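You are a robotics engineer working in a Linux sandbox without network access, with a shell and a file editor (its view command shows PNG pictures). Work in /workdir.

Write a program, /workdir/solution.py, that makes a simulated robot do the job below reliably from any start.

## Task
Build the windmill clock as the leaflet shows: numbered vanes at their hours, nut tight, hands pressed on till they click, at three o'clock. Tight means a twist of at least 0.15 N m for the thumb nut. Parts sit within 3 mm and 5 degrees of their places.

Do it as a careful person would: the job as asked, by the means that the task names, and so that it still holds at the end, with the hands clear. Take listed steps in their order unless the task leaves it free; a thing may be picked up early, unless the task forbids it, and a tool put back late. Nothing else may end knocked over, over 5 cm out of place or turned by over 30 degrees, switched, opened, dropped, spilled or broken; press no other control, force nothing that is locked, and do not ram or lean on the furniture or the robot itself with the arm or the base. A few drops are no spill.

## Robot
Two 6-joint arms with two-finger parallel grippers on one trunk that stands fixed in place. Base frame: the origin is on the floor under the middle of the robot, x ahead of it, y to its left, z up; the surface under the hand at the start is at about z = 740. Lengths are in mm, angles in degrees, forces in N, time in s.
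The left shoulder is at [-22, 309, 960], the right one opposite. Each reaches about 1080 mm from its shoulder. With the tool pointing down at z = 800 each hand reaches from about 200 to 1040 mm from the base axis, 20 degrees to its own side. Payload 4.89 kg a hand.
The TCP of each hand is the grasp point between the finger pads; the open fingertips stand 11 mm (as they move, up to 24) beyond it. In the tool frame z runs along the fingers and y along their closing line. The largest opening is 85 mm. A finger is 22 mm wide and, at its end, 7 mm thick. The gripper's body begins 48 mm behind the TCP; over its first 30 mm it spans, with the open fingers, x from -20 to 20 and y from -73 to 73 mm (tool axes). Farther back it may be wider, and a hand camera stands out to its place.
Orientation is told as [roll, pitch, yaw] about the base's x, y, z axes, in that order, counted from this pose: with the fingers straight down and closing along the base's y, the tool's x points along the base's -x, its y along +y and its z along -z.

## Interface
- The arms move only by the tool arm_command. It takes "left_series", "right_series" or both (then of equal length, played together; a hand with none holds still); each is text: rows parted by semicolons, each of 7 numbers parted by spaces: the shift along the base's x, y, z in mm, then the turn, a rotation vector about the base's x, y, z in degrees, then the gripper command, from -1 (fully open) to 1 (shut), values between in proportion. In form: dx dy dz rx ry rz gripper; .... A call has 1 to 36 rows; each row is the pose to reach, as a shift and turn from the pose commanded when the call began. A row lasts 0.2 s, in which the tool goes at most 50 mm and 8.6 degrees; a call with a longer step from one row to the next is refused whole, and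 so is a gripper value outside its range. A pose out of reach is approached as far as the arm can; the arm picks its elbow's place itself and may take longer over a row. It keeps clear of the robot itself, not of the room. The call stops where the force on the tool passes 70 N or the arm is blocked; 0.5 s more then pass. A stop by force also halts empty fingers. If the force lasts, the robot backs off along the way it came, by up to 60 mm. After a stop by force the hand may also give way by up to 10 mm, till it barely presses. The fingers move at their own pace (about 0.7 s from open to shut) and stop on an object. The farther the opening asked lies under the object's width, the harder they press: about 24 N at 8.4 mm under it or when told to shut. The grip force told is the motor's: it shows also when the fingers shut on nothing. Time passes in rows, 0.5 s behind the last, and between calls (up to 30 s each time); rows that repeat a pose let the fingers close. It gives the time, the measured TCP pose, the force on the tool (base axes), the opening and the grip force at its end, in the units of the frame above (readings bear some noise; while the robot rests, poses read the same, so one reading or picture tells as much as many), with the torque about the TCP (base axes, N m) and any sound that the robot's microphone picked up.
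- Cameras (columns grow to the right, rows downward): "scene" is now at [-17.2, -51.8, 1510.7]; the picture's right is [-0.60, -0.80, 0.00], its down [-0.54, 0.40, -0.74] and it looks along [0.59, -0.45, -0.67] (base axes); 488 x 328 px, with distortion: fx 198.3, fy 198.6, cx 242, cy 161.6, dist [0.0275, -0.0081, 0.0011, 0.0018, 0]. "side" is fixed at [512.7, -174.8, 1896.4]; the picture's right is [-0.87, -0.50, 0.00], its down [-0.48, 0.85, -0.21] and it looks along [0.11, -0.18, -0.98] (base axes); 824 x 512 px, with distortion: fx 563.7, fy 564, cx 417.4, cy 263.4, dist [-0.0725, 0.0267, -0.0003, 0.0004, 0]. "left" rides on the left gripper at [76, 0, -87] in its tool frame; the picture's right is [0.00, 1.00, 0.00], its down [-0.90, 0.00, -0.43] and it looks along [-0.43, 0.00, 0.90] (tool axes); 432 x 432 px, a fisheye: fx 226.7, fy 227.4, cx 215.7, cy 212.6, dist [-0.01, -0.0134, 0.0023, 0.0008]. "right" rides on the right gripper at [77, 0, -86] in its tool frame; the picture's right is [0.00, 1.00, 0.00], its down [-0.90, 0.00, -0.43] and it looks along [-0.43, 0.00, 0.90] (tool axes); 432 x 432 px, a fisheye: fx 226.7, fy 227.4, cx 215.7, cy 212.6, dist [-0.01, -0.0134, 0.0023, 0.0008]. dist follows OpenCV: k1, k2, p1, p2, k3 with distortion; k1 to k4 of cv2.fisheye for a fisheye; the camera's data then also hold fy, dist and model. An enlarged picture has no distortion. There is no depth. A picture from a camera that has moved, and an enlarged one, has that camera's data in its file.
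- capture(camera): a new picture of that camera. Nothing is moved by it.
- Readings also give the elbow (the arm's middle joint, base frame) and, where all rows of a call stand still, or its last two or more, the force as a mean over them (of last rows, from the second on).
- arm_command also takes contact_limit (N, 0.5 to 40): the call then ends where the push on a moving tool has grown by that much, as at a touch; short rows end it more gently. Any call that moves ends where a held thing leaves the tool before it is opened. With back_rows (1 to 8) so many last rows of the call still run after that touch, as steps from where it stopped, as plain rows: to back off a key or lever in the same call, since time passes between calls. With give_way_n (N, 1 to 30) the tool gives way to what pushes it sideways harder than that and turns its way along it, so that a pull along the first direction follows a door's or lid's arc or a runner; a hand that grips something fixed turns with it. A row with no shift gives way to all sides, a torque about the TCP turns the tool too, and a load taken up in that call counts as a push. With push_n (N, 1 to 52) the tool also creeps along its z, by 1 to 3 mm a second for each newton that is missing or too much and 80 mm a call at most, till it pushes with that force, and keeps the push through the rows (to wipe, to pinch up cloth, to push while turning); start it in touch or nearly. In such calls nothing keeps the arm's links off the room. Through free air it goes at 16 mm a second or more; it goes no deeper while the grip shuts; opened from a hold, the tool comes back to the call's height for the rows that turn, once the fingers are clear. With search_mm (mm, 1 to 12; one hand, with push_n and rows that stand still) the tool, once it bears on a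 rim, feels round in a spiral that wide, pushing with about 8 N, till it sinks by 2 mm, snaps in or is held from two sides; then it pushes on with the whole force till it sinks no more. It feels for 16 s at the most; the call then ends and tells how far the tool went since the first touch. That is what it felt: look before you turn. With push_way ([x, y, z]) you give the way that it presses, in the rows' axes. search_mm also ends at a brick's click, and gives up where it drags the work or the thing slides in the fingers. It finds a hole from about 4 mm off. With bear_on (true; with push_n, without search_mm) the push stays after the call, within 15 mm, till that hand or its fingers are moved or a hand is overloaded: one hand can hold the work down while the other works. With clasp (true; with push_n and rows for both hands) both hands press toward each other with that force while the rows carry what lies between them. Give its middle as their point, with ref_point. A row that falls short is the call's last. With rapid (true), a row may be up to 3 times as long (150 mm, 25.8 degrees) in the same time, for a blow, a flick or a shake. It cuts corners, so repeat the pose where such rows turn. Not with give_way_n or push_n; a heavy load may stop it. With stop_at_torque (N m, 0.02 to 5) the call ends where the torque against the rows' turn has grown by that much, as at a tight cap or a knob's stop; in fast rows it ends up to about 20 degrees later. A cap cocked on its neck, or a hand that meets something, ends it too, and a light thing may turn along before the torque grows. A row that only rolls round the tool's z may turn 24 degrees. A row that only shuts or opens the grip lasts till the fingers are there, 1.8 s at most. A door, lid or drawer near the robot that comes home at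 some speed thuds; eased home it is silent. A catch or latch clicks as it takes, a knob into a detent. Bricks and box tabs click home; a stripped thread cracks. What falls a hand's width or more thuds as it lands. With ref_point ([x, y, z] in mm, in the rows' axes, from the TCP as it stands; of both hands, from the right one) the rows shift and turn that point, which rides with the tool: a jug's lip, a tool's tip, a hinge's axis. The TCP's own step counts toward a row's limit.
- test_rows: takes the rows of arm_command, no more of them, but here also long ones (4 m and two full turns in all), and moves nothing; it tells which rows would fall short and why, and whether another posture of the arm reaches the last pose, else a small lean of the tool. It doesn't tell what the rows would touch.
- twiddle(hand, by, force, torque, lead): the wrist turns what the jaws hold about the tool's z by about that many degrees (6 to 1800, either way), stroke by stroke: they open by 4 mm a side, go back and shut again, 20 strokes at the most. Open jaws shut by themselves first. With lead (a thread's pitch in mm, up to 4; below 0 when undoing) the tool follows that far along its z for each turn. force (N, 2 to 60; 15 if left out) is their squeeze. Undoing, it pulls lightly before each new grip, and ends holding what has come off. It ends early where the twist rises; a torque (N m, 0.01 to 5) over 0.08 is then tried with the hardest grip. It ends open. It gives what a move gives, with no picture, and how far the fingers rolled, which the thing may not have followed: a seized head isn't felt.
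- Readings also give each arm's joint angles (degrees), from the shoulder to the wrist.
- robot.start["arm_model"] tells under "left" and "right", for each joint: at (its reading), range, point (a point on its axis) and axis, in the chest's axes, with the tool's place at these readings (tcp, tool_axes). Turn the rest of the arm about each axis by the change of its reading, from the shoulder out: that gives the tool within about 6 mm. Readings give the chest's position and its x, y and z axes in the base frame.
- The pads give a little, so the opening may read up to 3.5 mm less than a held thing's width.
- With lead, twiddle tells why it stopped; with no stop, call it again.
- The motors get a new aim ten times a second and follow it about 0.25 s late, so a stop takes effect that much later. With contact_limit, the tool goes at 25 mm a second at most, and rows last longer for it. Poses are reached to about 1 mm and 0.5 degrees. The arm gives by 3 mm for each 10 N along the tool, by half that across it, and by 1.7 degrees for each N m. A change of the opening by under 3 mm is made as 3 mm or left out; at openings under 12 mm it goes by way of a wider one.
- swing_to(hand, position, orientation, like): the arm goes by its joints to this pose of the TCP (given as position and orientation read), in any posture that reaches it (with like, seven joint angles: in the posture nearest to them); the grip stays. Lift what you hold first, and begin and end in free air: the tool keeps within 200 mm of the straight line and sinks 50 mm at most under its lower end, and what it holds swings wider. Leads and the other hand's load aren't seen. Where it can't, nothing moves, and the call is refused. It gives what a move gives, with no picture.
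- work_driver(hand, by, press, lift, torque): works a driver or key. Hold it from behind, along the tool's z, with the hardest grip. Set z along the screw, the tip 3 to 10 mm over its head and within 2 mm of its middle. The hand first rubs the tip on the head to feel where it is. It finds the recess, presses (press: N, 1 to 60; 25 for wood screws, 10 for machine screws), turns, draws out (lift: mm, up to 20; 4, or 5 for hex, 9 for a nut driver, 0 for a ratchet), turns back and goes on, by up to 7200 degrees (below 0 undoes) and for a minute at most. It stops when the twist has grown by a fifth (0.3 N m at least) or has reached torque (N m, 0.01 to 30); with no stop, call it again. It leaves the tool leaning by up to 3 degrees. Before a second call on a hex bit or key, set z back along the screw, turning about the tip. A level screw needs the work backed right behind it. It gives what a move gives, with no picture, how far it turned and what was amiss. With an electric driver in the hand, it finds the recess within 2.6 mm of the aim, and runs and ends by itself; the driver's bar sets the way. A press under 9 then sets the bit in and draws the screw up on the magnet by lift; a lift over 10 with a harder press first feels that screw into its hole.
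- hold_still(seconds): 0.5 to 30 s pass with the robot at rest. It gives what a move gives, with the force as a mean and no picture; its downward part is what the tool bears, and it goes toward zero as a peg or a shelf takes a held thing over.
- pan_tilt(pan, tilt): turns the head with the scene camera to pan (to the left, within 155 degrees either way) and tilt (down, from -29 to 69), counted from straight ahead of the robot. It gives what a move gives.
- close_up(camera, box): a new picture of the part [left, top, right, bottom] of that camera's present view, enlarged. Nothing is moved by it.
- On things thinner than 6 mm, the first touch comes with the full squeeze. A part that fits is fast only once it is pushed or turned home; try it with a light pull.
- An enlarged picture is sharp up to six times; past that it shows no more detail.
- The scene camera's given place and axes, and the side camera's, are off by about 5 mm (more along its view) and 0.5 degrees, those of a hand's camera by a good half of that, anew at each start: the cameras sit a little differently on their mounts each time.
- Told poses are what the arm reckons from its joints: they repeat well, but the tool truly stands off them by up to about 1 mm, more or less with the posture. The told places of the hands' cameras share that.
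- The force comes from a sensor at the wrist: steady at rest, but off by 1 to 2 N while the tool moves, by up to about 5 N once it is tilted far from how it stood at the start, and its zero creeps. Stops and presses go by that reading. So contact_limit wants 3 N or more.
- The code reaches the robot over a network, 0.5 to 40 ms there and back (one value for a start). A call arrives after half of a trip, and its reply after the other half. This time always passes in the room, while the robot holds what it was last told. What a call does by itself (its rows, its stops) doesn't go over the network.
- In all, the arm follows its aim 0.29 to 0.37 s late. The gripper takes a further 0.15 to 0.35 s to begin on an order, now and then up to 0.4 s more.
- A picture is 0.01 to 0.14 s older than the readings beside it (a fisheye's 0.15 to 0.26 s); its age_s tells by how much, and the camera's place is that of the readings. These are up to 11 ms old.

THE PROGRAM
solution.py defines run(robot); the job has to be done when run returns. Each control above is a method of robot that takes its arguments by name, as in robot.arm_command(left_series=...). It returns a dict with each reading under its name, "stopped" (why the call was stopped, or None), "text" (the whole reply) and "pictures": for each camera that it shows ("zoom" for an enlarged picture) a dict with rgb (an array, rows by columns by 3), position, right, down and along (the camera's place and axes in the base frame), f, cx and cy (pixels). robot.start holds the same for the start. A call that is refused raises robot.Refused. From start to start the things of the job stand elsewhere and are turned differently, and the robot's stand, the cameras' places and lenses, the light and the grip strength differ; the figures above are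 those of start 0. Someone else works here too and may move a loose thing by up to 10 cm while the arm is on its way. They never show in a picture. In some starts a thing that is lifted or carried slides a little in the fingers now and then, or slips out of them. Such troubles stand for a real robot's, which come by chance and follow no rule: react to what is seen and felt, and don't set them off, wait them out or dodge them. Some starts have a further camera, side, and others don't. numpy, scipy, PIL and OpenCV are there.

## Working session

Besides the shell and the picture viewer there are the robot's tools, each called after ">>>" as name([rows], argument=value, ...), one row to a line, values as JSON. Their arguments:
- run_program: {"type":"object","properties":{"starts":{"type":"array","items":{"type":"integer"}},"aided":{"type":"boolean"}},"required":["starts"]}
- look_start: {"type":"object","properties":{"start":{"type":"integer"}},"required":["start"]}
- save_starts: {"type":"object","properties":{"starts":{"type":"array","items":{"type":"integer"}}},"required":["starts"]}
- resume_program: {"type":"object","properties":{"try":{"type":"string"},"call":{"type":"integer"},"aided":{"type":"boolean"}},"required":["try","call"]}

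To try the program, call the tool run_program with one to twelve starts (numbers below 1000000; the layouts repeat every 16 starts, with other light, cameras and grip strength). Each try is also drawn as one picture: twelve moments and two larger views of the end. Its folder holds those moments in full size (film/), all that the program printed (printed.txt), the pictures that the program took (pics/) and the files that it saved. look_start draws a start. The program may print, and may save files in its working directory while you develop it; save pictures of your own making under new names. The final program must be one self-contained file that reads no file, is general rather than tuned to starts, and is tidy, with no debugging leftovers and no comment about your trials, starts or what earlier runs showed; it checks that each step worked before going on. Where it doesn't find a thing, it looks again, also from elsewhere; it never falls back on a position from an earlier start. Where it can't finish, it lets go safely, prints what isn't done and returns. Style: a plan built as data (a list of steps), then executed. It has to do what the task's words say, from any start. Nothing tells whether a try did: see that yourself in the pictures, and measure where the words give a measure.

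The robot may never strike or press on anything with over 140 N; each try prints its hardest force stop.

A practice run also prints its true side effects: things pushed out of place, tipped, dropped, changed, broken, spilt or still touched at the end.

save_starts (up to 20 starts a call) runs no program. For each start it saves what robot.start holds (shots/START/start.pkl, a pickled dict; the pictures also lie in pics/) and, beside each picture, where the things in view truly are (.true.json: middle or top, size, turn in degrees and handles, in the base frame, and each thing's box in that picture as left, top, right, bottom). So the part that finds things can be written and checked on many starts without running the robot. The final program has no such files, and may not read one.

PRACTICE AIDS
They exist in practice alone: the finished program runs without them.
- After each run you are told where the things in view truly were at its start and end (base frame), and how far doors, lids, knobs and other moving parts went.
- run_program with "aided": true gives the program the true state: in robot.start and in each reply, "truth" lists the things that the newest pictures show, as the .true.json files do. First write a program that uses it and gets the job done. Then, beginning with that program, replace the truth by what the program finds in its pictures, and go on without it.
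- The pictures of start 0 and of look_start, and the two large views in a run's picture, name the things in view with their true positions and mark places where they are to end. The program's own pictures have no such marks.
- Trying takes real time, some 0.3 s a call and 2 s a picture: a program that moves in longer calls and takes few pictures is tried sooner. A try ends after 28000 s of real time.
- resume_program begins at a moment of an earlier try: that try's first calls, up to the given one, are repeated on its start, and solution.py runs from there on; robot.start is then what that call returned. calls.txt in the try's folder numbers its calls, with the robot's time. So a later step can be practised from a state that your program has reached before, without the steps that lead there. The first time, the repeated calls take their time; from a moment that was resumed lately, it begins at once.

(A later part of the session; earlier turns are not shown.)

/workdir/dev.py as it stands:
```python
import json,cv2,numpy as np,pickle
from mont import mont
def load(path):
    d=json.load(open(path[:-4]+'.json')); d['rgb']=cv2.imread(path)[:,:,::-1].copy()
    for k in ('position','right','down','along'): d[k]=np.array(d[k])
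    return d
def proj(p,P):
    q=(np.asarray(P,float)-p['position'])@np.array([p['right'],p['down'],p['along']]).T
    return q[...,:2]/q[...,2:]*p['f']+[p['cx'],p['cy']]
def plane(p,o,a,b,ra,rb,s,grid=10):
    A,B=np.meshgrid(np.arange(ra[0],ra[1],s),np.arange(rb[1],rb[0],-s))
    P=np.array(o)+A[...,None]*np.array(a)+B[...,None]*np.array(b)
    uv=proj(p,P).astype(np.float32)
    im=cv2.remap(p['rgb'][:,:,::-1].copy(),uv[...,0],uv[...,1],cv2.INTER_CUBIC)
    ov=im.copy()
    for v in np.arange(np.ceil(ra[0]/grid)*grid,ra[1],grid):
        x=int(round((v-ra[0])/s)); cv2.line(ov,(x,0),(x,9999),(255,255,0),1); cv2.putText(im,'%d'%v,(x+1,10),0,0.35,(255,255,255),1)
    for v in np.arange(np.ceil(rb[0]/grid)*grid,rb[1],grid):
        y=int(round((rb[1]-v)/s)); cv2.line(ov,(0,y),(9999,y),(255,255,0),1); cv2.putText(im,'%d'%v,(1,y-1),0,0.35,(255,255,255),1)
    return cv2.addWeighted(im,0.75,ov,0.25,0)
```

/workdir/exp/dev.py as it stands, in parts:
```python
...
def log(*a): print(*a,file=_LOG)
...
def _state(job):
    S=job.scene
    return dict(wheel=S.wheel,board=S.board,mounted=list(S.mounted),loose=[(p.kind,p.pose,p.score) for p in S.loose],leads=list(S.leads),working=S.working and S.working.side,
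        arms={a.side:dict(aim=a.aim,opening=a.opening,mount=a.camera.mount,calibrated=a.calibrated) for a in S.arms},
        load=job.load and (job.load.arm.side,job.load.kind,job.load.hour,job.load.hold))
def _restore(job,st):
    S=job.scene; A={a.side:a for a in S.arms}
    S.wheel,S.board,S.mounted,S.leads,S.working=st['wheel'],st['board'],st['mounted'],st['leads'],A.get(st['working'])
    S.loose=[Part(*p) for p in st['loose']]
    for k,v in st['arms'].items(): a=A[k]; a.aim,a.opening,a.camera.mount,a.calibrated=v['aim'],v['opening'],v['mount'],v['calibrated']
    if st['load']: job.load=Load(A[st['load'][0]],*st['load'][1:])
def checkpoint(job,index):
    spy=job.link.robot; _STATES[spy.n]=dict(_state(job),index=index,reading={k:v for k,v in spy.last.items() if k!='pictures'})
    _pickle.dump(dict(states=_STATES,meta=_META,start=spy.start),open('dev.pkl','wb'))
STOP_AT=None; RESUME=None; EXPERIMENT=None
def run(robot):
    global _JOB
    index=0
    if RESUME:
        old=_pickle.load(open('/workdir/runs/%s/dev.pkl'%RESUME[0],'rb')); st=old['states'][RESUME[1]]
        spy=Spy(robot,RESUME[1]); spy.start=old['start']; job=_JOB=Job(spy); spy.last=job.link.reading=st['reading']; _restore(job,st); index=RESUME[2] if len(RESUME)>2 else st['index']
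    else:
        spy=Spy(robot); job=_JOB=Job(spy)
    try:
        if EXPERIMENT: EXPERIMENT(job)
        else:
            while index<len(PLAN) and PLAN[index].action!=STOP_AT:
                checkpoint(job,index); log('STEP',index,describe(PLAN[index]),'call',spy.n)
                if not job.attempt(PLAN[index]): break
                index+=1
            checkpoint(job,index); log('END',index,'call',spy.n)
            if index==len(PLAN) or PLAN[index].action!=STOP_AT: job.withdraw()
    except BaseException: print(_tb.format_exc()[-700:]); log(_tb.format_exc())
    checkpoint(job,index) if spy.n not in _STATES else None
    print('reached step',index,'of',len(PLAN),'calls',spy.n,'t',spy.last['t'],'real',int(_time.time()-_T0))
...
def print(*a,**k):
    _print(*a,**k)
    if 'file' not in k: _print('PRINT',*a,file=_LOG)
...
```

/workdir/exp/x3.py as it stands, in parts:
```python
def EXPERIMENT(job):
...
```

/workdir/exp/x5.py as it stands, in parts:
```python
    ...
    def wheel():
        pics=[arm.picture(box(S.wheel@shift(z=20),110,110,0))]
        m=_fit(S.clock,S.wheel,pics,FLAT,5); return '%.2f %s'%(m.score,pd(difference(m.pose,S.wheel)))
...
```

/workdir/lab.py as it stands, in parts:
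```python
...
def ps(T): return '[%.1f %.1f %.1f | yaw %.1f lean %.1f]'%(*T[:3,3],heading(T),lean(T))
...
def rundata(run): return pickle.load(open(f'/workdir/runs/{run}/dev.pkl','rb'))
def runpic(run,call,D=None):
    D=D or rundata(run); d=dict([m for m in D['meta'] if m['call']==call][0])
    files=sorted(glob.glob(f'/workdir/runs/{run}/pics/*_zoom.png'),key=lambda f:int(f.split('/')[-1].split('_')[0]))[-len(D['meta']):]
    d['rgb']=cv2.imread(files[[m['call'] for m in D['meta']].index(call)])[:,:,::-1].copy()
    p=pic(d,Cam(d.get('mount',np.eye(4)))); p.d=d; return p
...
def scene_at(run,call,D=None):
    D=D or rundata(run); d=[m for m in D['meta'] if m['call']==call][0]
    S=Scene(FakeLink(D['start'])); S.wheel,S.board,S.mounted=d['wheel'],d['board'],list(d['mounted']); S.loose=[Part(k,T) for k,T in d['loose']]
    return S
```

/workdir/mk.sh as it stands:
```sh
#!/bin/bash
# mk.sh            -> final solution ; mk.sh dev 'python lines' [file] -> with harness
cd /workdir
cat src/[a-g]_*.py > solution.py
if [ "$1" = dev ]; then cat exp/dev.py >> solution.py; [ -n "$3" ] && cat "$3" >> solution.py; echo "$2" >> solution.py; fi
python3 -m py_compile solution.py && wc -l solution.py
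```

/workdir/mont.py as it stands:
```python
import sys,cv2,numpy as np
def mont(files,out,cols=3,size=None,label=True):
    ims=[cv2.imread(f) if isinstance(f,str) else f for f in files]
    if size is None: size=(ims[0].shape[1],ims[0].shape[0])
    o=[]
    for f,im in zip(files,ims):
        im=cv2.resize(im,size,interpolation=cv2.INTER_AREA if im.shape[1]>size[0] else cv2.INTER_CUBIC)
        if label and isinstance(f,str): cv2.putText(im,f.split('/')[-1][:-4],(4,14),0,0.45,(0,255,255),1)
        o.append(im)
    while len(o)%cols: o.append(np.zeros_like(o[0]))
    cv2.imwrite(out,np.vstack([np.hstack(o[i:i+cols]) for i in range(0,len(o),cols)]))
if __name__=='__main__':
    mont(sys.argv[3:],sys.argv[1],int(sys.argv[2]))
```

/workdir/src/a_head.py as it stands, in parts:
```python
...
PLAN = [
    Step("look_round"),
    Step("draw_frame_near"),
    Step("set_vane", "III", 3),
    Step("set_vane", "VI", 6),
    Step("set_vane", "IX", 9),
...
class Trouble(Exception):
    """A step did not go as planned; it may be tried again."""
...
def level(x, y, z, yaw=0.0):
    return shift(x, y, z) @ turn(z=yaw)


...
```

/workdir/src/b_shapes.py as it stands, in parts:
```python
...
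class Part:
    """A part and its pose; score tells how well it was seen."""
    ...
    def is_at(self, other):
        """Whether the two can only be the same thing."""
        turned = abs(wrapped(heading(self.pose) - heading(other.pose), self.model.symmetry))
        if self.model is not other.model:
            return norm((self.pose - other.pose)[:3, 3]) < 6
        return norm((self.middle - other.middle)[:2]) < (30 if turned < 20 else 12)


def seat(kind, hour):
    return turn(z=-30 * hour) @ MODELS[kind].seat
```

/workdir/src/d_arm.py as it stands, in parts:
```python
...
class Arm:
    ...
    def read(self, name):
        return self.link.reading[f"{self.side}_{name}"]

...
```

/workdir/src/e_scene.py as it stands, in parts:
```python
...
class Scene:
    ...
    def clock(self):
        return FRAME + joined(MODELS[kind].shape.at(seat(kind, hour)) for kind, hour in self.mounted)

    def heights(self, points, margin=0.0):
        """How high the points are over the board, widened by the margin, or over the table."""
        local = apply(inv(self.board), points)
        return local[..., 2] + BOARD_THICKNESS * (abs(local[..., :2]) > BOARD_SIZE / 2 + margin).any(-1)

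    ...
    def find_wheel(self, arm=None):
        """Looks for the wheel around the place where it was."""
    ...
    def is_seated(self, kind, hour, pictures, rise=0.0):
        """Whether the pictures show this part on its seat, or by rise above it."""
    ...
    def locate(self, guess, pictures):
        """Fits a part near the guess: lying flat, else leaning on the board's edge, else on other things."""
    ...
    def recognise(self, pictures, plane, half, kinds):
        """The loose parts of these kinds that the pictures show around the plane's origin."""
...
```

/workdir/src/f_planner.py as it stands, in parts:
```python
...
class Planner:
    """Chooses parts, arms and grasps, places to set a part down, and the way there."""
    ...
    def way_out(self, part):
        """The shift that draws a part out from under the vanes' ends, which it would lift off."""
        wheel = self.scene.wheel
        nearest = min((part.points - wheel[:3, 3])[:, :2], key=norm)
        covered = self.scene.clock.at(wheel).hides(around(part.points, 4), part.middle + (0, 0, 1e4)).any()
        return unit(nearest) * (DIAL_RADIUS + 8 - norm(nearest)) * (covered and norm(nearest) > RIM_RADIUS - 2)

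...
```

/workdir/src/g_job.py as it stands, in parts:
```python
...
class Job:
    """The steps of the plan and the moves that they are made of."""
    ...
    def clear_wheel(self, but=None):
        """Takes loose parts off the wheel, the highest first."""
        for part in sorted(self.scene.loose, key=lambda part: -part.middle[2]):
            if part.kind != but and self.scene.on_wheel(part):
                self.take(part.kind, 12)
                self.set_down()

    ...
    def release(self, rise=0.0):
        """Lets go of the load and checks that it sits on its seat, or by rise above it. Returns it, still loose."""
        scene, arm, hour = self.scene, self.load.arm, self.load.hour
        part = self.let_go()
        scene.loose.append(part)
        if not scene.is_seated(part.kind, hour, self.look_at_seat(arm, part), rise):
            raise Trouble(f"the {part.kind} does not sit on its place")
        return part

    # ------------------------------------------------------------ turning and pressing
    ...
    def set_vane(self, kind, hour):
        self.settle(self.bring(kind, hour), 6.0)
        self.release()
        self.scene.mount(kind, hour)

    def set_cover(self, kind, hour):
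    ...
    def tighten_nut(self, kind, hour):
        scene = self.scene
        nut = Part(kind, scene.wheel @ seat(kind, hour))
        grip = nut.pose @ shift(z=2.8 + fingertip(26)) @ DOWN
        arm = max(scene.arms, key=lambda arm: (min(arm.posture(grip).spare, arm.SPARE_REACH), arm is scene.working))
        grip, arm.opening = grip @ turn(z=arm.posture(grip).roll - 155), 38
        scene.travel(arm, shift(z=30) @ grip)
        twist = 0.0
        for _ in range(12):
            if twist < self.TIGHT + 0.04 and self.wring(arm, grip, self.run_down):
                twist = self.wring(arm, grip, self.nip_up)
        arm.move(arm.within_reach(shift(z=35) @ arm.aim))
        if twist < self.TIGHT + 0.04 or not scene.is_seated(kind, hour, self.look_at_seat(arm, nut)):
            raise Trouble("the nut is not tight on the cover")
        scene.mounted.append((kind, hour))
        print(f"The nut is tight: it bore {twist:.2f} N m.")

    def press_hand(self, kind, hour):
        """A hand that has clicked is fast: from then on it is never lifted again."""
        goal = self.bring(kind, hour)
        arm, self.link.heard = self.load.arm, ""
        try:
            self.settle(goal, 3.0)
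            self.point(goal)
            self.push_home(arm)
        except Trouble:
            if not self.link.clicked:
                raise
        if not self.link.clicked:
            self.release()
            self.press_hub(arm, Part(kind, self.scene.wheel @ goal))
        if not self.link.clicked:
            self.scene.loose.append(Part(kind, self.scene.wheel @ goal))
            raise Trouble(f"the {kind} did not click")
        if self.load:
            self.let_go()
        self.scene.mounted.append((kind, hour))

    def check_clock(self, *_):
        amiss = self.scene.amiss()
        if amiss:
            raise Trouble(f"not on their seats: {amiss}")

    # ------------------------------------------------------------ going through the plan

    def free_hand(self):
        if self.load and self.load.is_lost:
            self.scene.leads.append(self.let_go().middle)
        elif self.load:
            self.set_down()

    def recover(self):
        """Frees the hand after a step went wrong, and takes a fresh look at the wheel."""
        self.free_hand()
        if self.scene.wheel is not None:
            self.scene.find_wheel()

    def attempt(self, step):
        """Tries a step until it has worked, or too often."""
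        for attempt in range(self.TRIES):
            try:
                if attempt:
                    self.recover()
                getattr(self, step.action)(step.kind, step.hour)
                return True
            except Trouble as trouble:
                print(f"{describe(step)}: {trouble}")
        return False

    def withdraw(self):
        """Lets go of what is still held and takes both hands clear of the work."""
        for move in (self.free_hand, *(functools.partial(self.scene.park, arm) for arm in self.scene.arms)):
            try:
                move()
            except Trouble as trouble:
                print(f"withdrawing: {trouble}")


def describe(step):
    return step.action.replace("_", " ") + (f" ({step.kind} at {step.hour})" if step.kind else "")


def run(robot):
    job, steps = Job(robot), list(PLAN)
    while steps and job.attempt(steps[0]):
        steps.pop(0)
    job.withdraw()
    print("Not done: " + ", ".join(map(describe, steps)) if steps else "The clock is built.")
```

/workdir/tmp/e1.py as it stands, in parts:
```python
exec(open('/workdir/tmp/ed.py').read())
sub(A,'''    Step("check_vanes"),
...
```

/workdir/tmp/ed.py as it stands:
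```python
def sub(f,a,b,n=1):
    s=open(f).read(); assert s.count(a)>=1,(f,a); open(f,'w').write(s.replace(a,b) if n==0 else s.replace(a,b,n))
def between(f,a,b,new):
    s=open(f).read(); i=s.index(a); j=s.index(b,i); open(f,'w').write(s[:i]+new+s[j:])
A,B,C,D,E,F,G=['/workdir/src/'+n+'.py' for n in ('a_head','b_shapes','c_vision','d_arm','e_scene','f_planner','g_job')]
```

```bash
cd /workdir && cat > tmp/e2.py <<'EOF'
exec(open('/workdir/tmp/ed.py').read())
sub(G,'''        """Lets go of the load and checks that it sits on its seat, or by rise above it. Returns it, still loose."""''',
'''        """Lets go of the load and checks that it sits on its seat, or by rise above it."""''')
sub(G,'''            raise Trouble(f"the {part.kind} does not sit on its place")
        return part
''','''            raise Trouble(f"the {part.kind} does not sit on its place")
''')
sub(E,'''    def heights(self, points''','''    def mount(self, kind, hour):
        """Notes that a part which was loose now belongs to the clock."""
        seated = Part(kind, self.wheel @ seat(kind, hour))
        self.loose = [part for part in self.loose if not (part.kind == kind and part.is_at(seated))]
        self.mounted.append((kind, hour))

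    def heights(self, points''')
sub(G,'''        scene.mounted.append((kind, hour))
        print(f"The nut''','''        scene.mount(kind, hour)
        print(f"The nut''')
sub(G,'''        twist = 0.0
        for _ in range(12):''','''        twist, self.fastened = 0.0, True
        for _ in range(12):''')
sub(G,'''            self.scene.loose.append(Part(kind, self.scene.wheel @ goal))
''','')
sub(G,'''        self.scene.mounted.append((kind, hour))
''','''        self.scene.mount(kind, hour)
''')
between(G,"    def check_clock(self","    # ------------------------------------------------------------ going through",'''    def check_parts(self, *_):
        """Looks the mounted parts over. One that has left its seat is to be set anew, as is what covers it."""
        scene = self.scene
        amiss, cover = scene.amiss(), ("cover", 12)
        if amiss and not self.fastened:
            anew = amiss + [cover, ("nut", 12)]
            if cover in scene.mounted:
                scene.loose.append(Part("cover", scene.wheel @ seat(*cover)))
            scene.mounted = [place for place in scene.mounted if place not in anew]
            self.todo |= {index for index, step in enumerate(PLAN) if step[1:] in anew}
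            self.clear_wheel()
            scene.leads.append(scene.wheel[:3, 3])
        if amiss:
            raise Trouble("not on their seats: " + ", ".join(f"{kind} at {hour}" for kind, hour in amiss))

''')
between(G,"    def recover(self)","    def withdraw(self)",'''    def recover(self):
        """Frees the hand after a step went wrong, and takes a fresh look at the clock."""
        self.free_hand()
        if self.scene.wheel is not None:
            self.scene.find_wheel()
            if not self.fastened:
                self.check_parts()

    def work(self):
        """Does the first step that is still to do, until none is left or one has failed too often."""
        failures, troubled = Counter(), False
        while self.todo and failures[min(self.todo)] < self.TRIES:
            index = min(self.todo)
            try:
                if troubled:
                    self.recover()
                self.perform(PLAN[index])
                self.todo.remove(index)
                troubled = False
            except Trouble as trouble:
                print(f"{describe(PLAN[index])}: {trouble}")
                failures[index] += 1
                troubled = True

    def perform(self, step):
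        getattr(self, step.action)(step.kind, step.hour)

''')
between(G,"def run(robot):","    print(\"Not done",'''def run(robot):
    job = Job(robot)
    job.work()
    job.withdraw()
    undone = [describe(PLAN[index]) for index in sorted(job.todo)]
''')
sub(G,'''print("Not done: " + ", ".join(map(describe, steps)) if steps else "The clock is built.")''','''print("Not done: " + ", ".join(undone) if undone else "The clock is built.")''')
# harness
H='/workdir/exp/dev.py'
between(H,"    try:\n        if EXPERIMENT","    except BaseException",'''    job.todo=set(range(index,len(PLAN)))
    if RESUME and len(RESUME)==2 and 'todo' in st: job.todo=set(st['todo'])
    class Stop(Exception): pass
    perform=job.perform
    def traced(step):
        nonlocal index
        index=min(job.todo); checkpoint(job,index); log('STEP',index,describe(step),'call',spy.n)
        if step.action==STOP_AT or index==STOP_AT: raise Stop
        perform(step)
    job.perform=traced
    try:
        if EXPERIMENT: EXPERIMENT(job)
        else:
            job.work(); index=min(job.todo,default=len(PLAN))
            checkpoint(job,index); log('END',index,'call',spy.n)
            job.withdraw()
    except Stop: pass
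''')
sub(H,"return dict(wheel=S.wheel,","return dict(todo=set(job.todo),fastened=job.fastened,wheel=S.wheel,")
sub(H,"    S.loose=[Part(*p) for p in st['loose']]","    S.loose=[Part(*p) for p in st['loose']]; job.fastened=st.get('fastened',('nut',12) in S.mounted)")
EOF
python3 tmp/e2.py && ./mk.sh dev '' && cat > tmp/x.py <<'EOF'
from lab import *
R='032_start6'; D=rundata(R)
for c in (420,423,432):
    p=runpic(R,c,D); S=scene_at(R,c,D)
    part=[q for q in S.loose if q.kind=='minute hand'][0]
    s=S.locate(part,[p]); print(c,ps(s.pose),s.score)
for c in (426,435,441):
    S=scene_at(R,c,D); P=[runpic(R,k,D) for k in range(c,c+4)]
    print(c,[(q.kind,ps(q.pose),round(q.score,2)) for q in S.recognise(P,S.board@level(19,-350,0),(220,270),['minute hand'])])
R='032_start5'; D=rundata(R)
for c in (415,433,438):
    p=runpic(R,c,D); S=scene_at(R,c,D); print(S.is_seated('VI',6,[p]))
R='032_start1'; D=rundata(R)
for c in (260,280):
  S=scene_at(R,c,D); P=Planner(S); print([(q.kind,P.way_out(q)) for q in S.loose])
EOF
python3 < tmp/x.py; grep -n ^STEP runs/032_start1/log.txt | tail -3; cat runs/032_start1/calls.txt | sed -n 246,266p | cut -c1-150
```

```text
1774 solution.py
420 [849.4 -476.1 746.1 | yaw 4.2 lean 14.1] 0.47465724189519304
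423 [851.4 -476.6 740.6 | yaw 2.1 lean 0.0] 0.8158461300081638
432 [851.5 -476.6 740.6 | yaw 2.1 lean 0.0] 0.8068650636073832
426 [('minute hand', '[851.8 -476.2 740.6 | yaw 2.4 lean 0.0]', np.float64(0.76))]
435 [('minute hand', '[852.0 -476.5 740.6 | yaw 2.4 lean 0.0]', np.float64(0.77))]
441 [('minute hand', '[851.9 -476.2 740.6 | yaw 2.3 lean 0.0]', np.float64(0.7))]
True
True
True
[('hour hand', array([-0.,  0.])), ('minute hand', array([-0.,  0.])), ('cover', array([  4.01237821, -10.33454003])), ('nut', array([0., 0.]))]
[('hour hand', array([-0.,  0.])), ('minute hand', array([-0.,  0.])), ('nut', array([0., 0.])), ('cover', array([-0., -0.]))]
243:STEP 12 set vane (plain at 11) call 203
274:STEP 13 check vanes call 228
295:STEP 14 set cover (cover at 12) call 247
246 377.7 s close_up
247 377.9 s close_up
248 382.2 s arm_command
249 385.9 s arm_command
250 386.9 s hold_still
251 387.0 s close_up
252 390.4 s arm_command
253 391.5 s hold_still
254 391.5 s close_up
255 391.5 s close_up
256 391.6 s close_up
257 391.6 s close_up
258 405.5 s arm_command
259 406.5 s hold_still
260 406.6 s close_up
261 408.8 s arm_command
262 410.7 s arm_command
263 411.9 s arm_command
264 415.0 s arm_command
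265 416.1 s hold_still
266 416.1 s close_up
```

```bash
cd /workdir && grep -n "^END" runs/032_start1/log.txt; ./mk.sh dev 'RESUME=("032_start1",247,14); STOP_AT="start_nut"'
```

```text
488:END 14 call 400
1774 solution.py
```

>>> resume_program(try="runs/032_start1", call=247)

```text
start 1: the program ran to its end; ended at 429 s after 28 calls; force stops 0; side effects: none; picture: runs/033_start1/film.png
truly, at the start (base frame, mm): plain vane middle [750.0, -230.0, 753.0], turned -90.0 degrees; plain vane middle [750.0, 200.0, 753.0], turned -90.0 degrees; number three vane middle [910.0, 266.0, 754.0], turned 90.0 degrees; plain vane middle [750.0, -362.0, 753.0], turned -90.0 degrees; plain vane middle [750.0, 266.0, 753.0], turned 90.0 degrees; number six vane middle [750.0, -296.0, 754.0], turned 90.0 degrees; plain vane middle [721.0, 425.0, 753.0], turned -110.0 degrees; plain vane middle [910.0, 200.0, 753.0], turned -90.0 degrees; number nine vane middle [750.0, 332.0, 754.0], turned -90.0 degrees; plain vane middle [910.0, 332.0, 753.0], turned -90.0 degrees; plain vane middle [888.0, 433.0, 753.0], turned 113.0 degrees; hub cover middle [939.0, -259.0, 757.0], turned 12.0 degrees; thumb nut middle [783.0, -476.0, 750.0], turned -110.0 degrees; hour hand middle [888.0, -365.0, 754.0], turned 0.0 degrees; minute hand middle [905.0, -420.0, 754.0], turned -90.0 degrees
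truly, at the end (base frame, mm): plain vane middle [915.0, -61.0, 773.0], turned -120.0 degrees; plain vane middle [789.0, -95.0, 773.0], turned 150.0 degrees; number three vane middle [835.0, -107.0, 774.0], turned 180.0 degrees; plain vane middle [881.0, -95.0, 773.0], turned -150.0 degrees; plain vane middle [755.0, 31.0, 773.0], turned 60.0 degrees; number six vane middle [743.0, -15.0, 774.0], turned 90.0 degrees; plain vane middle [881.0, 65.0, 773.0], turned -30.0 degrees; plain vane middle [756.0, -61.0, 773.0], turned 120.0 degrees; number nine vane middle [835.0, 77.0, 774.0], turned 0.0 degrees; plain vane middle [789.0, 65.0, 773.0], turned 31.0 degrees; plain vane middle [915.0, 31.0, 773.0], turned -60.0 degrees; hub cover middle [835.0, -15.0, 786.0], turned 25.0 degrees; thumb nut middle [783.0, -476.0, 750.0], turned -110.0 degrees; hour hand middle [888.0, -365.0, 754.0], turned 0.0 degrees; minute hand middle [905.0, -420.0, 754.0], turned -90.0 degrees; clock frame middle [852.0, -15.0, 787.0], turned -90.0 degrees
reached step 15 of 21 calls 275 t 429.4 real 461
```

```bash
cd /workdir && ./mk.sh dev 'RESUME=("032_start1",400,14); STOP_AT="tighten_nut"'
```

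```text
1774 solution.py
```

>>> resume_program(try="runs/032_start1", call=400)

```text
start 1: the program ran to its end; ended at 1275 s after 408 calls; force stops 0; side effects: none; picture: runs/034_start1/film.png
truly, at the start (base frame, mm): plain vane middle [750.0, -230.0, 753.0], turned -90.0 degrees; plain vane middle [750.0, 200.0, 753.0], turned -90.0 degrees; number three vane middle [910.0, 266.0, 754.0], turned 90.0 degrees; plain vane middle [750.0, -362.0, 753.0], turned -90.0 degrees; plain vane middle [750.0, 266.0, 753.0], turned 90.0 degrees; number six vane middle [750.0, -296.0, 754.0], turned 90.0 degrees; plain vane middle [721.0, 425.0, 753.0], turned -110.0 degrees; plain vane middle [910.0, 200.0, 753.0], turned -90.0 degrees; number nine vane middle [750.0, 332.0, 754.0], turned -90.0 degrees; plain vane middle [910.0, 332.0, 753.0], turned -90.0 degrees; plain vane middle [888.0, 433.0, 753.0], turned 113.0 degrees; hub cover middle [939.0, -259.0, 757.0], turned 12.0 degrees; thumb nut middle [783.0, -476.0, 750.0], turned -110.0 degrees; hour hand middle [888.0, -365.0, 754.0], turned 0.0 degrees; minute hand middle [905.0, -420.0, 754.0], turned -90.0 degrees
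truly, at the end (base frame, mm): plain vane middle [912.0, -59.0, 773.0], turned -118.0 degrees; plain vane middle [787.0, -95.0, 773.0], turned 151.0 degrees; number three vane middle [833.0, -106.0, 774.0], turned -179.0 degrees; plain vane middle [879.0, -93.0, 773.0], turned -149.0 degrees; plain vane middle [750.0, 30.0, 773.0], turned 62.0 degrees; number six vane middle [739.0, -16.0, 774.0], turned 91.0 degrees; plain vane middle [876.0, 66.0, 773.0], turned -29.0 degrees; plain vane middle [753.0, -62.0, 773.0], turned 121.0 degrees; number nine vane middle [830.0, 78.0, 774.0], turned 1.0 degrees; plain vane middle [784.0, 65.0, 773.0], turned 32.0 degrees; plain vane middle [911.0, 33.0, 773.0], turned -59.0 degrees; hub cover middle [831.0, -15.0, 786.0], turned 169.0 degrees; thumb nut middle [831.0, -14.0, 806.0], turned 1.0 degrees; hour hand middle [888.0, -365.0, 754.0], turned 0.0 degrees; minute hand middle [905.0, -420.0, 754.0], turned -90.0 degrees; clock frame middle [848.0, -14.0, 787.0], turned -89.0 degrees
set cover (cover at 12): the cover does not sit on its place
set cover (cover at 12): not on their seats: plain at 2
set vane (plain at 2): the plain is not seen well enough to be grasped
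set vane (plain at 2): no plain is to be seen
set vane (plain at 2): the plain slipped or met something on its way
set vane (plain at 2): the plain slipped or met something on its way
set vane (plain at 2): the plain slipped or met something on its way
start nut (nut at 12): the nut slipped or met something on its way
reached step 17 of 21 calls 808 t 1274.1 real 1463
```

```bash
cd /workdir && grep "STEP\|PRINT\|==" runs/034_start1/log.txt | cut -c1-300
```

```text
STEP 14 set cover (cover at 12) call 400
  == choose (('cover', 12), '[832.2 -13.1 787.9 | yaw 29.9 lean 0.7]', 'right', '[0.0 0.0 28.8 | yaw 30.0 lean 0.0]', 0.0, 40, 56, np.True_) cpu 0.0
  == examine ('cover', '[832.3 -13.8 784.3 | yaw 10.2 lean 6.2]', np.float64(0.66), '(0.1 -0.7 -3.6 -3.1 -4.6 -19.8)') cpu 2.5
  == choose (('cover', 12), '[832.3 -13.8 784.3 | yaw 10.2 lean 6.2]', 'right', '[0.0 0.0 28.8 | yaw 30.0 lean 0.0]', 0.0, 40, 56, np.True_) cpu 0.0
  == examine ('cover', '[832.3 -13.7 784.4 | yaw 10.2 lean 6.2]', np.float64(0.63), '(-0.0 0.1 0.1 0.0 -0.0 0.0)') cpu 1.7
  == settle 9.5 cpu 0.0
PRINT set cover (cover at 12): the cover does not sit on its place
  == find_wheel [831.2 -13.3 749.2 | yaw 1.0 lean 0.0] cpu 2.0
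  == amiss [('plain', 2)] cpu 1.7
  == choose (('cover', 12), '[832.3 -13.1 788.5 | yaw 31.1 lean 0.4]', 'right', '[0.0 0.0 28.8 | yaw 30.0 lean 0.0]', 0.0, 40, 56, np.True_) cpu 0.0
  == examine ('cover', '[832.2 -13.8 784.3 | yaw 31.2 lean 6.2]', np.float64(0.6), '(-0.1 -0.8 -4.2 -4.2 -3.9 -0.0)') cpu 1.3
  == choose (('cover', 12), '[832.2 -13.8 784.3 | yaw 31.2 lean 6.2]', 'right', '[0.0 0.0 28.8 | yaw 30.0 lean 0.0]', 0.0, 40, 56, np.True_) cpu 0.0
  == examine ('cover', '[832.3 -13.9 784.5 | yaw 31.2 lean 6.1]', np.float64(0.65), '(0.1 -0.1 0.2 0.1 0.1 0.0)') cpu 2.4
  == free_spot [936.5 -193.8 749.2 | yaw 30.2 lean 0.0] cpu 0.3
PRINT set cover (cover at 12): not on their seats: plain at 2
  == find_wheel [831.7 -13.4 749.2 | yaw 1.0 lean 0.0] cpu 1.9
  == amiss [] cpu 0.5
STEP 6 set vane (plain at 2) call 473
  == survey ((np.float64(-1.3226650143829828), np.float64(0.9065007992834495), 0), [('hour hand', '[855.2 -364.0 749.2 | yaw -0.1 lean 0.0]', np.float64(0.84)), ('minute hand', '[855.0 -418.8 749.2 | yaw -0.2 lean 0.0]', np.float64(0.81)), ('nut', '[782.3 -470.9 750.0 | yaw 11.0 lean 22.8]', np.floa
  == choose (('cover', 12), '[935.6 -191.5 761.5 | yaw 17.2 lean 11.1]', 'right', '[-1.2 2.0 29.8 | yaw 120.0 lean 6.0]', 1.7999999999999998, 40, 56, np.True_) cpu 0.0
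  == examine ('cover', '[937.2 -192.3 759.4 | yaw 17.0 lean 11.0]', np.float64(0.72), '(1.6 -0.8 -2.1 0.0 -0.4 -0.2)') cpu 0.7
  == free_spot [916.8 -253.9 749.2 | yaw 60.2 lean 0.0] cpu 0.3
  == choose (('plain', 2), '[932.2 -118.3 762.5 | yaw -36.8 lean 15.3]', 'right', '[19.5 0.0 25.1 | yaw 180.0 lean 12.0]', 5.85, 42, 58, np.True_) cpu 0.0
  == examine ('plain', '[932.1 -118.6 762.8 | yaw -36.6 lean 13.5]', np.float64(0.78), '(-0.1 -0.3 0.3 -4.2 3.8 1.5)') cpu 0.5
  == choose (('plain', 2), '[932.1 -118.6 762.8 | yaw -36.6 lean 13.5]', 'right', '[20.1 0.0 25.7 | yaw -0.0 lean 36.0]', 23.299999999999997, 42, 58, np.True_) cpu 0.0
  == examine None cpu 1.5
  == survey ((np.float64(28.94675101906912), np.float64(-105.44371696036009), 0), [('minute hand', '[855.0 -418.8 749.2 | yaw -0.2 lean 0.0]', np.float64(0.81)), ('hour hand', '[855.0 -364.3 749.2 | yaw 0.3 lean 0.0]', np.float64(0.81)), ('cover', '[917.8 -253.0 749.2 | yaw 5.2 lean 0.0]', np.float6
  == choose (('plain', 2), '[932.7 -118.7 760.8 | yaw -36.9 lean 13.0]', 'right', '[20.1 0.0 25.7 | yaw -0.0 lean 36.0]', 23.299999999999997, 42, 58, np.True_) cpu 0.1
  == examine ('plain', '[946.9 -130.1 781.6 | yaw -36.6 lean 16.6]', np.float64(0.57), '(14.3 -11.3 20.8 6.0 -1.9 -1.1)') cpu 1.4
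  == choose (('plain', 2), '[946.9 -130.1 781.6 | yaw -36.6 lean 16.6]', 'right', '[1.7 0.0 26.2 | yaw -0.0 lean 36.0]', 18.799999999999997, 37, 53, np.True_) cpu 0.1
  == examine ('plain', '[931.4 -118.6 762.9 | yaw -36.6 lean 13.4]', np.float64(0.86), '(-15.6 11.5 -18.7 -5.3 1.8 1.3)') cpu 1.7
  == choose (('plain', 2), '[931.4 -118.6 762.9 | yaw -36.6 lean 13.4]', 'right', '[20.1 0.0 25.7 | yaw -0.0 lean 36.0]', 23.299999999999997, 42, 58, np.True_) cpu 0.1
  == examine None cpu 1.4
  == survey ((np.float64(28.747512647694155), np.float64(-105.38821175979456), 0), [('hour hand', '[854.9 -364.4 749.2 | yaw 0.3 lean 0.0]', np.float64(0.82)), ('minute hand', '[855.0 -418.8 749.2 | yaw -0.2 lean 0.0]', np.float64(0.81)), ('cover', '[917.8 -253.0 749.2 | yaw 5.2 lean 0.0]', np.float
  == choose (('plain', 2), '[932.3 -118.8 761.2 | yaw -36.9 lean 13.0]', 'right', '[20.1 0.0 25.7 | yaw -0.0 lean 36.0]', 23.299999999999997, 42, 58, np.True_) cpu 0.2
  == examine None cpu 1.3
PRINT set vane (plain at 2): the plain is not seen well enough to be grasped
  == find_wheel [831.9 -13.2 749.2 | yaw 1.0 lean 0.0] cpu 1.8
  == amiss [] cpu 0.4
STEP 6 set vane (plain at 2) call 536
  == survey ((np.float64(29.026963939322727), np.float64(-105.48612433756014), 0), [('minute hand', '[855.0 -418.8 749.2 | yaw -0.2 lean 0.0]', np.float64(0.81)), ('hour hand', '[854.9 -364.3 749.2 | yaw 0.3 lean 0.0]', np.float64(0.81)), ('cover', '[917.8 -253.0 749.2 | yaw 5.2 lean 0.0]', np.float
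  == survey ((0, -330, 0), [('minute hand', '[854.9 -419.4 749.2 | yaw -0.2 lean 0.0]', np.float64(0.81)), ('nut', '[783.3 -474.2 743.4 | yaw 11.8 lean 22.1]', np.float64(0.77)), ('hour hand', '[855.0 -364.4 749.2 | yaw -0.1 lean 0.0]', np.float64(0.77)), ('cover', '[918.2 -253.1 749.2 | yaw 20.2 le
  == survey ((0, 330, 0), [('minute hand', '[854.9 -419.4 749.2 | yaw -0.2 lean 0.0]', np.float64(0.81)), ('nut', '[783.3 -474.2 743.4 | yaw 11.8 lean 22.1]', np.float64(0.77)), ('hour hand', '[855.0 -364.4 749.2 | yaw -0.1 lean 0.0]', np.float64(0.77)), ('cover', '[918.2 -253.1 749.2 | yaw 20.2 lea
  == survey ((0, 0, 0), [('cover', '[918.3 -252.1 749.2 | yaw 15.2 lean 0.0]', np.float64(0.86)), ('minute hand', '[854.9 -419.4 749.2 | yaw -0.2 lean 0.0]', np.float64(0.81)), ('nut', '[783.3 -474.2 743.4 | yaw 11.8 lean 22.1]', np.float64(0.77)), ('hour hand', '[855.0 -364.4 749.2 | yaw -0.1 lean 
  == survey ((40, -440, 90), [('minute hand', '[855.7 -418.8 749.2 | yaw -0.3 lean 0.0]', np.float64(0.81)), ('cover', '[919.1 -252.5 749.2 | yaw 105.2 lean 0.0]', np.float64(0.79)), ('hour hand', '[856.0 -363.8 749.2 | yaw -0.3 lean 0.0]', np.float64(0.78)), ('nut', '[784.3 -479.2 745.7 | yaw 101.0
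  == survey ((40, 440, 90), [('minute hand', '[855.7 -418.8 749.2 | yaw -0.3 lean 0.0]', np.float64(0.81)), ('cover', '[919.1 -252.5 749.2 | yaw 105.2 lean 0.0]', np.float64(0.79)), ('hour hand', '[856.0 -363.8 749.2 | yaw -0.3 lean 0.0]', np.float64(0.78)), ('nut', '[784.3 -479.2 745.7 | yaw 101.0 
  == survey ((0, -150, 90), [('hour hand', '[855.5 -364.0 749.2 | yaw 0.1 lean 0.0]', np.float64(0.87)), ('minute hand', '[855.7 -418.8 749.2 | yaw -0.3 lean 0.0]', np.float64(0.81)), ('cover', '[918.4 -252.3 749.2 | yaw 90.2 lean 0.0]', np.float64(0.77)), ('nut', '[784.3 -479.2 745.7 | yaw 101.0 le
  == survey ((0, 150, 90), [('hour hand', '[855.5 -364.0 749.2 | yaw 0.1 lean 0.0]', np.float64(0.87)), ('minute hand', '[855.7 -418.8 749.2 | yaw -0.3 lean 0.0]', np.float64(0.81)), ('cover', '[918.4 -252.3 749.2 | yaw 90.2 lean 0.0]', np.float64(0.77)), ('nut', '[784.3 -479.2 745.7 | yaw 101.0 lea
PRINT set vane (plain at 2): no plain is to be seen
  == find_wheel [831.3 -13.4 749.2 | yaw 1.3 lean 0.0] cpu 2.0
  == amiss [] cpu 0.5
STEP 6 set vane (plain at 2) call 605
  == survey ((0, -330, 0), [('plain', '[933.4 -117.3 759.8 | yaw -37.7 lean 11.8]', np.float64(0.84)), ('minute hand', '[855.2 -419.5 749.2 | yaw -0.0 lean 0.0]', np.float64(0.81)), ('nut', '[783.6 -474.4 743.8 | yaw 12.5 lean 22.0]', np.float64(0.77)), ('cover', '[918.5 -253.1 749.2 | yaw 20.2 lean
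  == choose (('plain', 2), '[933.4 -117.3 759.8 | yaw -37.7 lean 11.8]', 'right', '[16.7 0.0 24.3 | yaw -0.0 lean 48.0]', 26.9, 42, 58, np.True_) cpu 0.1
  == examine ('plain', '[931.4 -118.7 763.0 | yaw -36.5 lean 13.9]', np.float64(0.88), '(-2.0 -1.4 3.3 0.8 2.0 1.3)') cpu 0.2
  == choose (('plain', 2), '[931.4 -118.7 763.0 | yaw -36.5 lean 13.9]', 'right', '[20.1 0.0 25.7 | yaw -0.0 lean 36.0]', 23.299999999999997, 42, 58, np.True_) cpu 0.2
  == examine ('plain', '[931.5 -119.0 763.2 | yaw -36.6 lean 13.8]', np.float64(0.89), '(0.1 -0.3 0.2 0.1 -0.2 -0.1)') cpu 0.2
PRINT set vane (plain at 2): the plain slipped or met something on its way
  == find_wheel [832.0 -13.4 749.2 | yaw 1.0 lean 0.0] cpu 1.8
  == amiss [] cpu 0.4
STEP 6 set vane (plain at 2) call 640
  == survey ((np.float64(23.896424892774508), np.float64(-95.63618258883037), 0), [('plain', '[929.6 -128.7 759.8 | yaw -45.5 lean 11.9]', np.float64(0.83)), ('hour hand', '[854.9 -364.8 749.2 | yaw 0.3 lean 0.0]', np.float64(0.82)), ('minute hand', '[855.2 -419.5 749.2 | yaw -0.0 lean 0.0]', np.flo
  == choose (('plain', 2), '[929.6 -128.7 759.8 | yaw -45.5 lean 11.9]', 'right', '[10.9 0.0 26.0 | yaw -0.0 lean 36.0]', 21.049999999999997, 40, 56, np.True_) cpu 0.0
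  == examine ('plain', '[938.6 -140.4 779.2 | yaw -44.9 lean 14.2]', np.float64(0.59), '(9.0 -11.7 19.4 -1.5 4.2 1.5)') cpu 1.5
  == choose (('plain', 2), '[938.6 -140.4 779.2 | yaw -44.9 lean 14.2]', 'right', '[1.7 0.0 26.2 | yaw -0.0 lean 36.0]', 18.799999999999997, 37, 53, np.True_) cpu 0.0
  == examine ('plain', '[928.7 -128.5 762.2 | yaw -45.0 lean 12.6]', np.float64(0.88), '(-9.9 12.0 -17.0 1.4 -3.0 -0.8)') cpu 1.7
  == choose (('plain', 2), '[928.7 -128.5 762.2 | yaw -45.0 lean 12.6]', 'right', '[10.9 0.0 26.0 | yaw -0.0 lean 36.0]', 21.049999999999997, 40, 56, np.True_) cpu 0.0
  == examine ('plain', '[928.5 -128.4 762.3 | yaw -45.1 lean 13.1]', np.float64(0.84), '(-0.2 0.1 0.0 1.2 -0.8 -0.3)') cpu 0.2
PRINT set vane (plain at 2): the plain slipped or met something on its way
  == find_wheel [832.0 -13.3 749.2 | yaw 1.0 lean 0.0] cpu 1.9
  == amiss [] cpu 0.5
STEP 6 set vane (plain at 2) call 677
  == survey ((np.float64(20.508141405811795), np.float64(-97.25859801312659), 0), [('plain', '[932.1 -134.7 759.9 | yaw -50.3 lean 11.1]', np.float64(0.83)), ('hour hand', '[854.9 -364.4 749.2 | yaw 0.3 lean 0.0]', np.float64(0.82)), ('minute hand', '[855.2 -419.5 749.2 | yaw -0.0 lean 0.0]', np.flo
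  == choose (('plain', 2), '[932.1 -134.7 759.9 | yaw -50.3 lean 11.1]', 'right', '[1.7 0.0 26.2 | yaw -0.0 lean 36.0]', 18.799999999999997, 37, 53, np.True_) cpu 0.0
  == examine ('plain', '[931.4 -135.0 761.2 | yaw -49.9 lean 12.0]', np.float64(0.87), '(-0.7 -0.3 1.3 0.9 0.4 0.4)') cpu 0.2
PRINT set vane (plain at 2): the plain slipped or met something on its way
  == find_wheel [831.8 -13.4 749.2 | yaw 1.0 lean 0.0] cpu 1.8
  == amiss [] cpu 0.5
STEP 6 set vane (plain at 2) call 708
  == survey ((np.float64(22.979092112769525), np.float64(-105.97386238154658), 0), [('plain', '[928.6 -140.2 758.4 | yaw -53.7 lean 10.8]', np.float64(0.84)), ('hour hand', '[855.0 -364.1 749.2 | yaw 0.3 lean 0.0]', np.float64(0.81)), ('minute hand', '[855.2 -419.5 749.2 | yaw -0.0 lean 0.0]', np.fl
  == choose (('plain', 2), '[928.6 -140.2 758.4 | yaw -53.7 lean 10.8]', 'right', '[1.7 0.0 26.2 | yaw -0.0 lean 36.0]', 18.799999999999997, 37, 53, np.True_) cpu 0.1
  == examine ('plain', '[927.2 -140.5 761.0 | yaw -53.2 lean 11.6]', np.float64(0.86), '(-1.4 -0.3 2.6 0.3 1.1 0.6)') cpu 0.2
  == choose (('plain', 2), '[927.2 -140.5 761.0 | yaw -53.2 lean 11.6]', 'right', '[1.7 0.0 26.2 | yaw -0.0 lean 36.0]', 18.799999999999997, 37, 53, np.True_) cpu 0.1
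  == examine ('plain', '[927.4 -140.5 761.1 | yaw -53.2 lean 11.4]', np.float64(0.88), '(0.2 0.0 0.1 -0.2 -0.0 -0.0)') cpu 0.2
  == settle 0.2 cpu 0.0
STEP 14 set cover (cover at 12) call 731
  == choose (('cover', 12), '[917.6 -253.2 749.2 | yaw 4.9 lean 0.0]', 'right', '[0.0 0.0 28.8 | yaw 30.0 lean 0.0]', 0.0, 40, 56, np.True_) cpu 0.0
  == examine ('cover', '[918.0 -253.2 749.2 | yaw 4.9 lean 0.0]', np.float64(0.72), '(0.4 -0.0 0.0 -0.0 -0.0 0.0)') cpu 0.3
  == settle -0.7 cpu 0.0
STEP 15 start nut (nut at 12) call 746
  == choose (('nut', 12), '[783.6 -474.4 743.8 | yaw 12.5 lean 22.0]', 'right', '[-3.1 11.4 27.4 | yaw 105.0 lean 30.0]', 9.0, 26, 42, np.False_) cpu 0.1
  == examine ('nut', '[783.1 -473.6 746.0 | yaw 10.9 lean 22.5]', np.float64(0.87), '(-0.5 0.8 2.2 0.5 2.3 -1.5)') cpu 0.2
  == free_spot [795.6 -354.2 749.2 | yaw 119.9 lean 0.0] cpu 0.3
PRINT start nut (nut at 12): the nut slipped or met something on its way
  == find_wheel [832.0 -13.1 749.2 | yaw 1.0 lean 0.0] cpu 2.0
  == amiss [] cpu 0.6
STEP 15 start nut (nut at 12) call 773
  == survey ((np.float64(-12.085289550303502), np.float64(-339.9753708672679), 0), [('nut', '[796.4 -356.7 749.2 | yaw 24.4 lean 0.0]', np.float64(0.93)), ('minute hand', '[855.0 -419.5 749.2 | yaw -0.0 lean 0.0]', np.float64(0.82)), ('hour hand', '[855.4 -364.5 749.2 | yaw 0.0 lean 0.0]', np.float6
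  == choose (('nut', 12), '[796.4 -356.7 749.2 | yaw 24.4 lean 0.0]', 'right', '[-0.0 0.0 25.1 | yaw 105.0 lean 0.0]', 0.0, 26, 42, np.True_) cpu 0.1
  == examine ('nut', '[796.3 -356.8 749.2 | yaw 24.0 lean 0.0]', np.float64(0.94), '(-0.2 -0.1 0.0 -0.0 0.0 -0.3)') cpu 0.0
  == settle 7.5 cpu 0.0
STEP 16 check parts call 793
  == amiss [] cpu 0.6
STEP 17 tighten nut (nut at 12) call 808
PRINT reached step 17 of 21 calls 808 t 1274.1 real 1463
```

```bash
cd /workdir && grep -n -B9 "PRINT.*slipped" runs/034_start1/log.txt | cut -c1-330 | grep -v "choose\|survey"; grep -n "pic right examine" runs/034_start1/log.txt | head -20 | tr '\n' ' '
```

```text
259-  == examine ('plain', '[931.4 -118.7 763.0 | yaw -36.5 lean 13.9]', np.float64(0.88), '(-2.0 -1.4 3.3 0.8 2.0 1.3)') cpu 0.2
261-#616 t1021/1067 arm_ r approach<take  (938.7 -124.1 824.7) (-0.2 22.2 143.4) w 58.0 F (-0.2 -2.3 -1.1) Mz 0.09  
262-#618 pic right examine<approach
263-  == examine ('plain', '[931.5 -119.0 763.2 | yaw -36.6 lean 13.8]', np.float64(0.89), '(0.1 -0.3 0.2 0.1 -0.2 -0.1)') cpu 0.2
264-#619 t1023/1070 arm_ r take<bring  (945.1 -129.6 805.9) (-0.2 22.1 143.4) w 58.0 F (0.0 -1.9 -1.2) Mz 0.06  
265-#620 t1025/1072 arm_ r take<bring {'contact_limit': 7} (952.8 -134.9 783.2) (-0.2 22.2 143.4) w 58.0 F (0.0 -2.2 -0.8) Mz 0.08  
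266-#621 t1027/1077 arm_ r set_opening<take  (952.7 -134.7 783.6) (-0.2 22.1 143.4) w 41.1 F (-0.1 -2.0 -0.4) Mz 0.08  
267-#622 t1028/1081 arm_ r carry<bring  (933.6 -126.5 818.0) (1.0 25.7 136.8) w 0.0 F (0.1 -2.8 -1.9) Mz 0.09  STOP stopped in row 3 (right hand): the held thing left the tool; the commanded pose is now the measured one
268:PRINT set vane (plain at 2): the plain slipped or met something on its way
--
303-  == examine ('plain', '[928.7 -128.5 762.2 | yaw -45.0 lean 12.6]', np.float64(0.88), '(-9.9 12.0 -17.0 1.4 -3.0 -0.8)') cpu 1.7
305-#653 t1073/1153 arm_ r approach<take  (927.1 -127.9 826.1) (0.0 23.1 135.2) w 56.4 F (-0.2 -2.3 -1.2) Mz 0.07  
306-#655 pic right examine<approach
307-  == examine ('plain', '[928.5 -128.4 762.3 | yaw -45.1 lean 13.1]', np.float64(0.84), '(-0.2 0.1 0.0 1.2 -0.8 -0.3)') cpu 0.2
308-#656 t1076/1156 arm_ r take<bring  (932.5 -134.5 807.2) (-1.5 23.2 134.1) w 56.4 F (0.0 -2.4 -1.1) Mz 0.07  
309-#657 t1078/1158 arm_ r take<bring {'contact_limit': 7} (939.7 -140.9 784.9) (-1.5 23.2 134.1) w 56.4 F (-0.1 -2.3 -1.2) Mz 0.08  
310-#658 t1080/1163 arm_ r set_opening<take  (939.6 -140.8 785.2) (-1.5 23.2 134.1) w 38.4 F (-0.1 -2.2 -1.1) Mz 0.06  
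311-#659 t1081/1166 arm_ r carry<bring  (912.6 -122.6 816.3) (0.0 29.1 127.9) w 0.0 F (0.2 -3.3 -2.5) Mz 0.07  STOP stopped in row 3 (right hand): the held thing left the tool; the commanded pose is now the measured one
312:PRINT set vane (plain at 2): the plain slipped or met something on its way
--
341-#684 t1119/1225 arm_ r approach<take  (923.5 -125.2 826.2) (-0.7 25.1 129.3) w 53.2 F (0.0 -2.5 -1.2) Mz 0.07  
342-#686 pic right examine<approach
343-  == examine ('plain', '[931.4 -135.0 761.2 | yaw -49.9 lean 12.0]', np.float64(0.87), '(-0.7 -0.3 1.3 0.9 0.4 0.4)') cpu 0.2
344-#687 t1121/1228 arm_ r take<bring  (929.1 -133.4 808.1) (-1.1 24.0 129.7) w 53.2 F (0.2 -2.4 -1.0) Mz 0.07  
345-#688 t1123/1229 arm_ r take<bring {'contact_limit': 7} (935.2 -140.2 786.4) (-1.1 24.0 129.7) w 53.2 F (0.0 -2.3 -1.5) Mz 0.07  
346-#689 t1124/1232 arm_ r set_opening<take  (935.1 -140.2 786.7) (-1.0 24.0 129.7) w 35.5 F (-0.2 -2.3 -1.3) Mz 0.04  
347-#690 t1125/1235 arm_ r carry<bring  (914.7 -123.6 816.0) (-0.4 28.4 126.4) w 0.0 F (0.2 -2.9 -1.8) Mz 0.06  STOP stopped in row 3 (right hand): the held thing left the tool; the commanded pose is now the measured one
348:PRINT set vane (plain at 2): the plain slipped or met something on its way
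--
418-#747 t1214/1357 arm_ r approach<take  (764.9 -471.0 816.8) (12.1 -10.8 -65.6) w 42.0 F (0.2 -1.3 -0.6) Mz 0.02  
419-#749 pic right examine<approach
420-  == examine ('nut', '[783.1 -473.6 746.0 | yaw 10.9 lean 22.5]', np.float64(0.87), '(-0.5 0.8 2.2 0.5 2.3 -1.5)') cpu 0.2
421-#750 t1217/1361 arm_ r take<bring  (772.1 -471.9 798.9) (9.9 -9.7 -66.6) w 42.0 F (-0.3 -1.2 -0.3) Mz 0.01  
422-#751 t1218/1362 arm_ r take<bring {'contact_limit': 7} (777.6 -474.6 775.9) (9.9 -9.7 -66.6) w 42.0 F (0.2 -0.9 -0.1) Mz -0.01  
423-#752 t1220/1367 arm_ r set_opening<take  (777.6 -474.6 776.0) (9.9 -9.7 -66.6) w 26.0 F (0.2 -1.1 -0.0) Mz 0.0  
424-  == free_spot [795.6 -354.2 749.2 | yaw 119.9 lean 0.0] cpu 0.3
425-#753 t1225/1373 arm_ r carry<set_down  (787.1 -362.8 795.1) (0.1 -30.2 44.9) w 0.0 F (1.2 -0.5 0.5) Mz 0.08  STOP stopped in row 18 (right hand): the held thing left the tool; the commanded pose is now the measured one
426:PRINT start nut (nut at 12): the nut slipped or met something on its way
4:#403 pic right examine<approach 8:#406 pic right examine<approach 58:#447 pic right examine<approach 62:#450 pic right examine<approach 100:#482 pic right examine<approach 112:#492 pic right examine<approach 117:#496 pic right examine<approach 128:#505 pic right examine<approach 132:#508 pic right examine<approach 136:#511 pic right examine<approach 147:#520 pic right examine<approach 258:#615 pic right examine<approach 262:#618 pic right examine<approach 298:#649 pic right examine<approach 302:#652 pic right examine<approach 306:#655 pic right examine<approach 342:#686 pic right examine<approach 378:#717 pic right examine<approach 382:#720 pic right examine<approach 401:#735 pic right examine<approach 
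```

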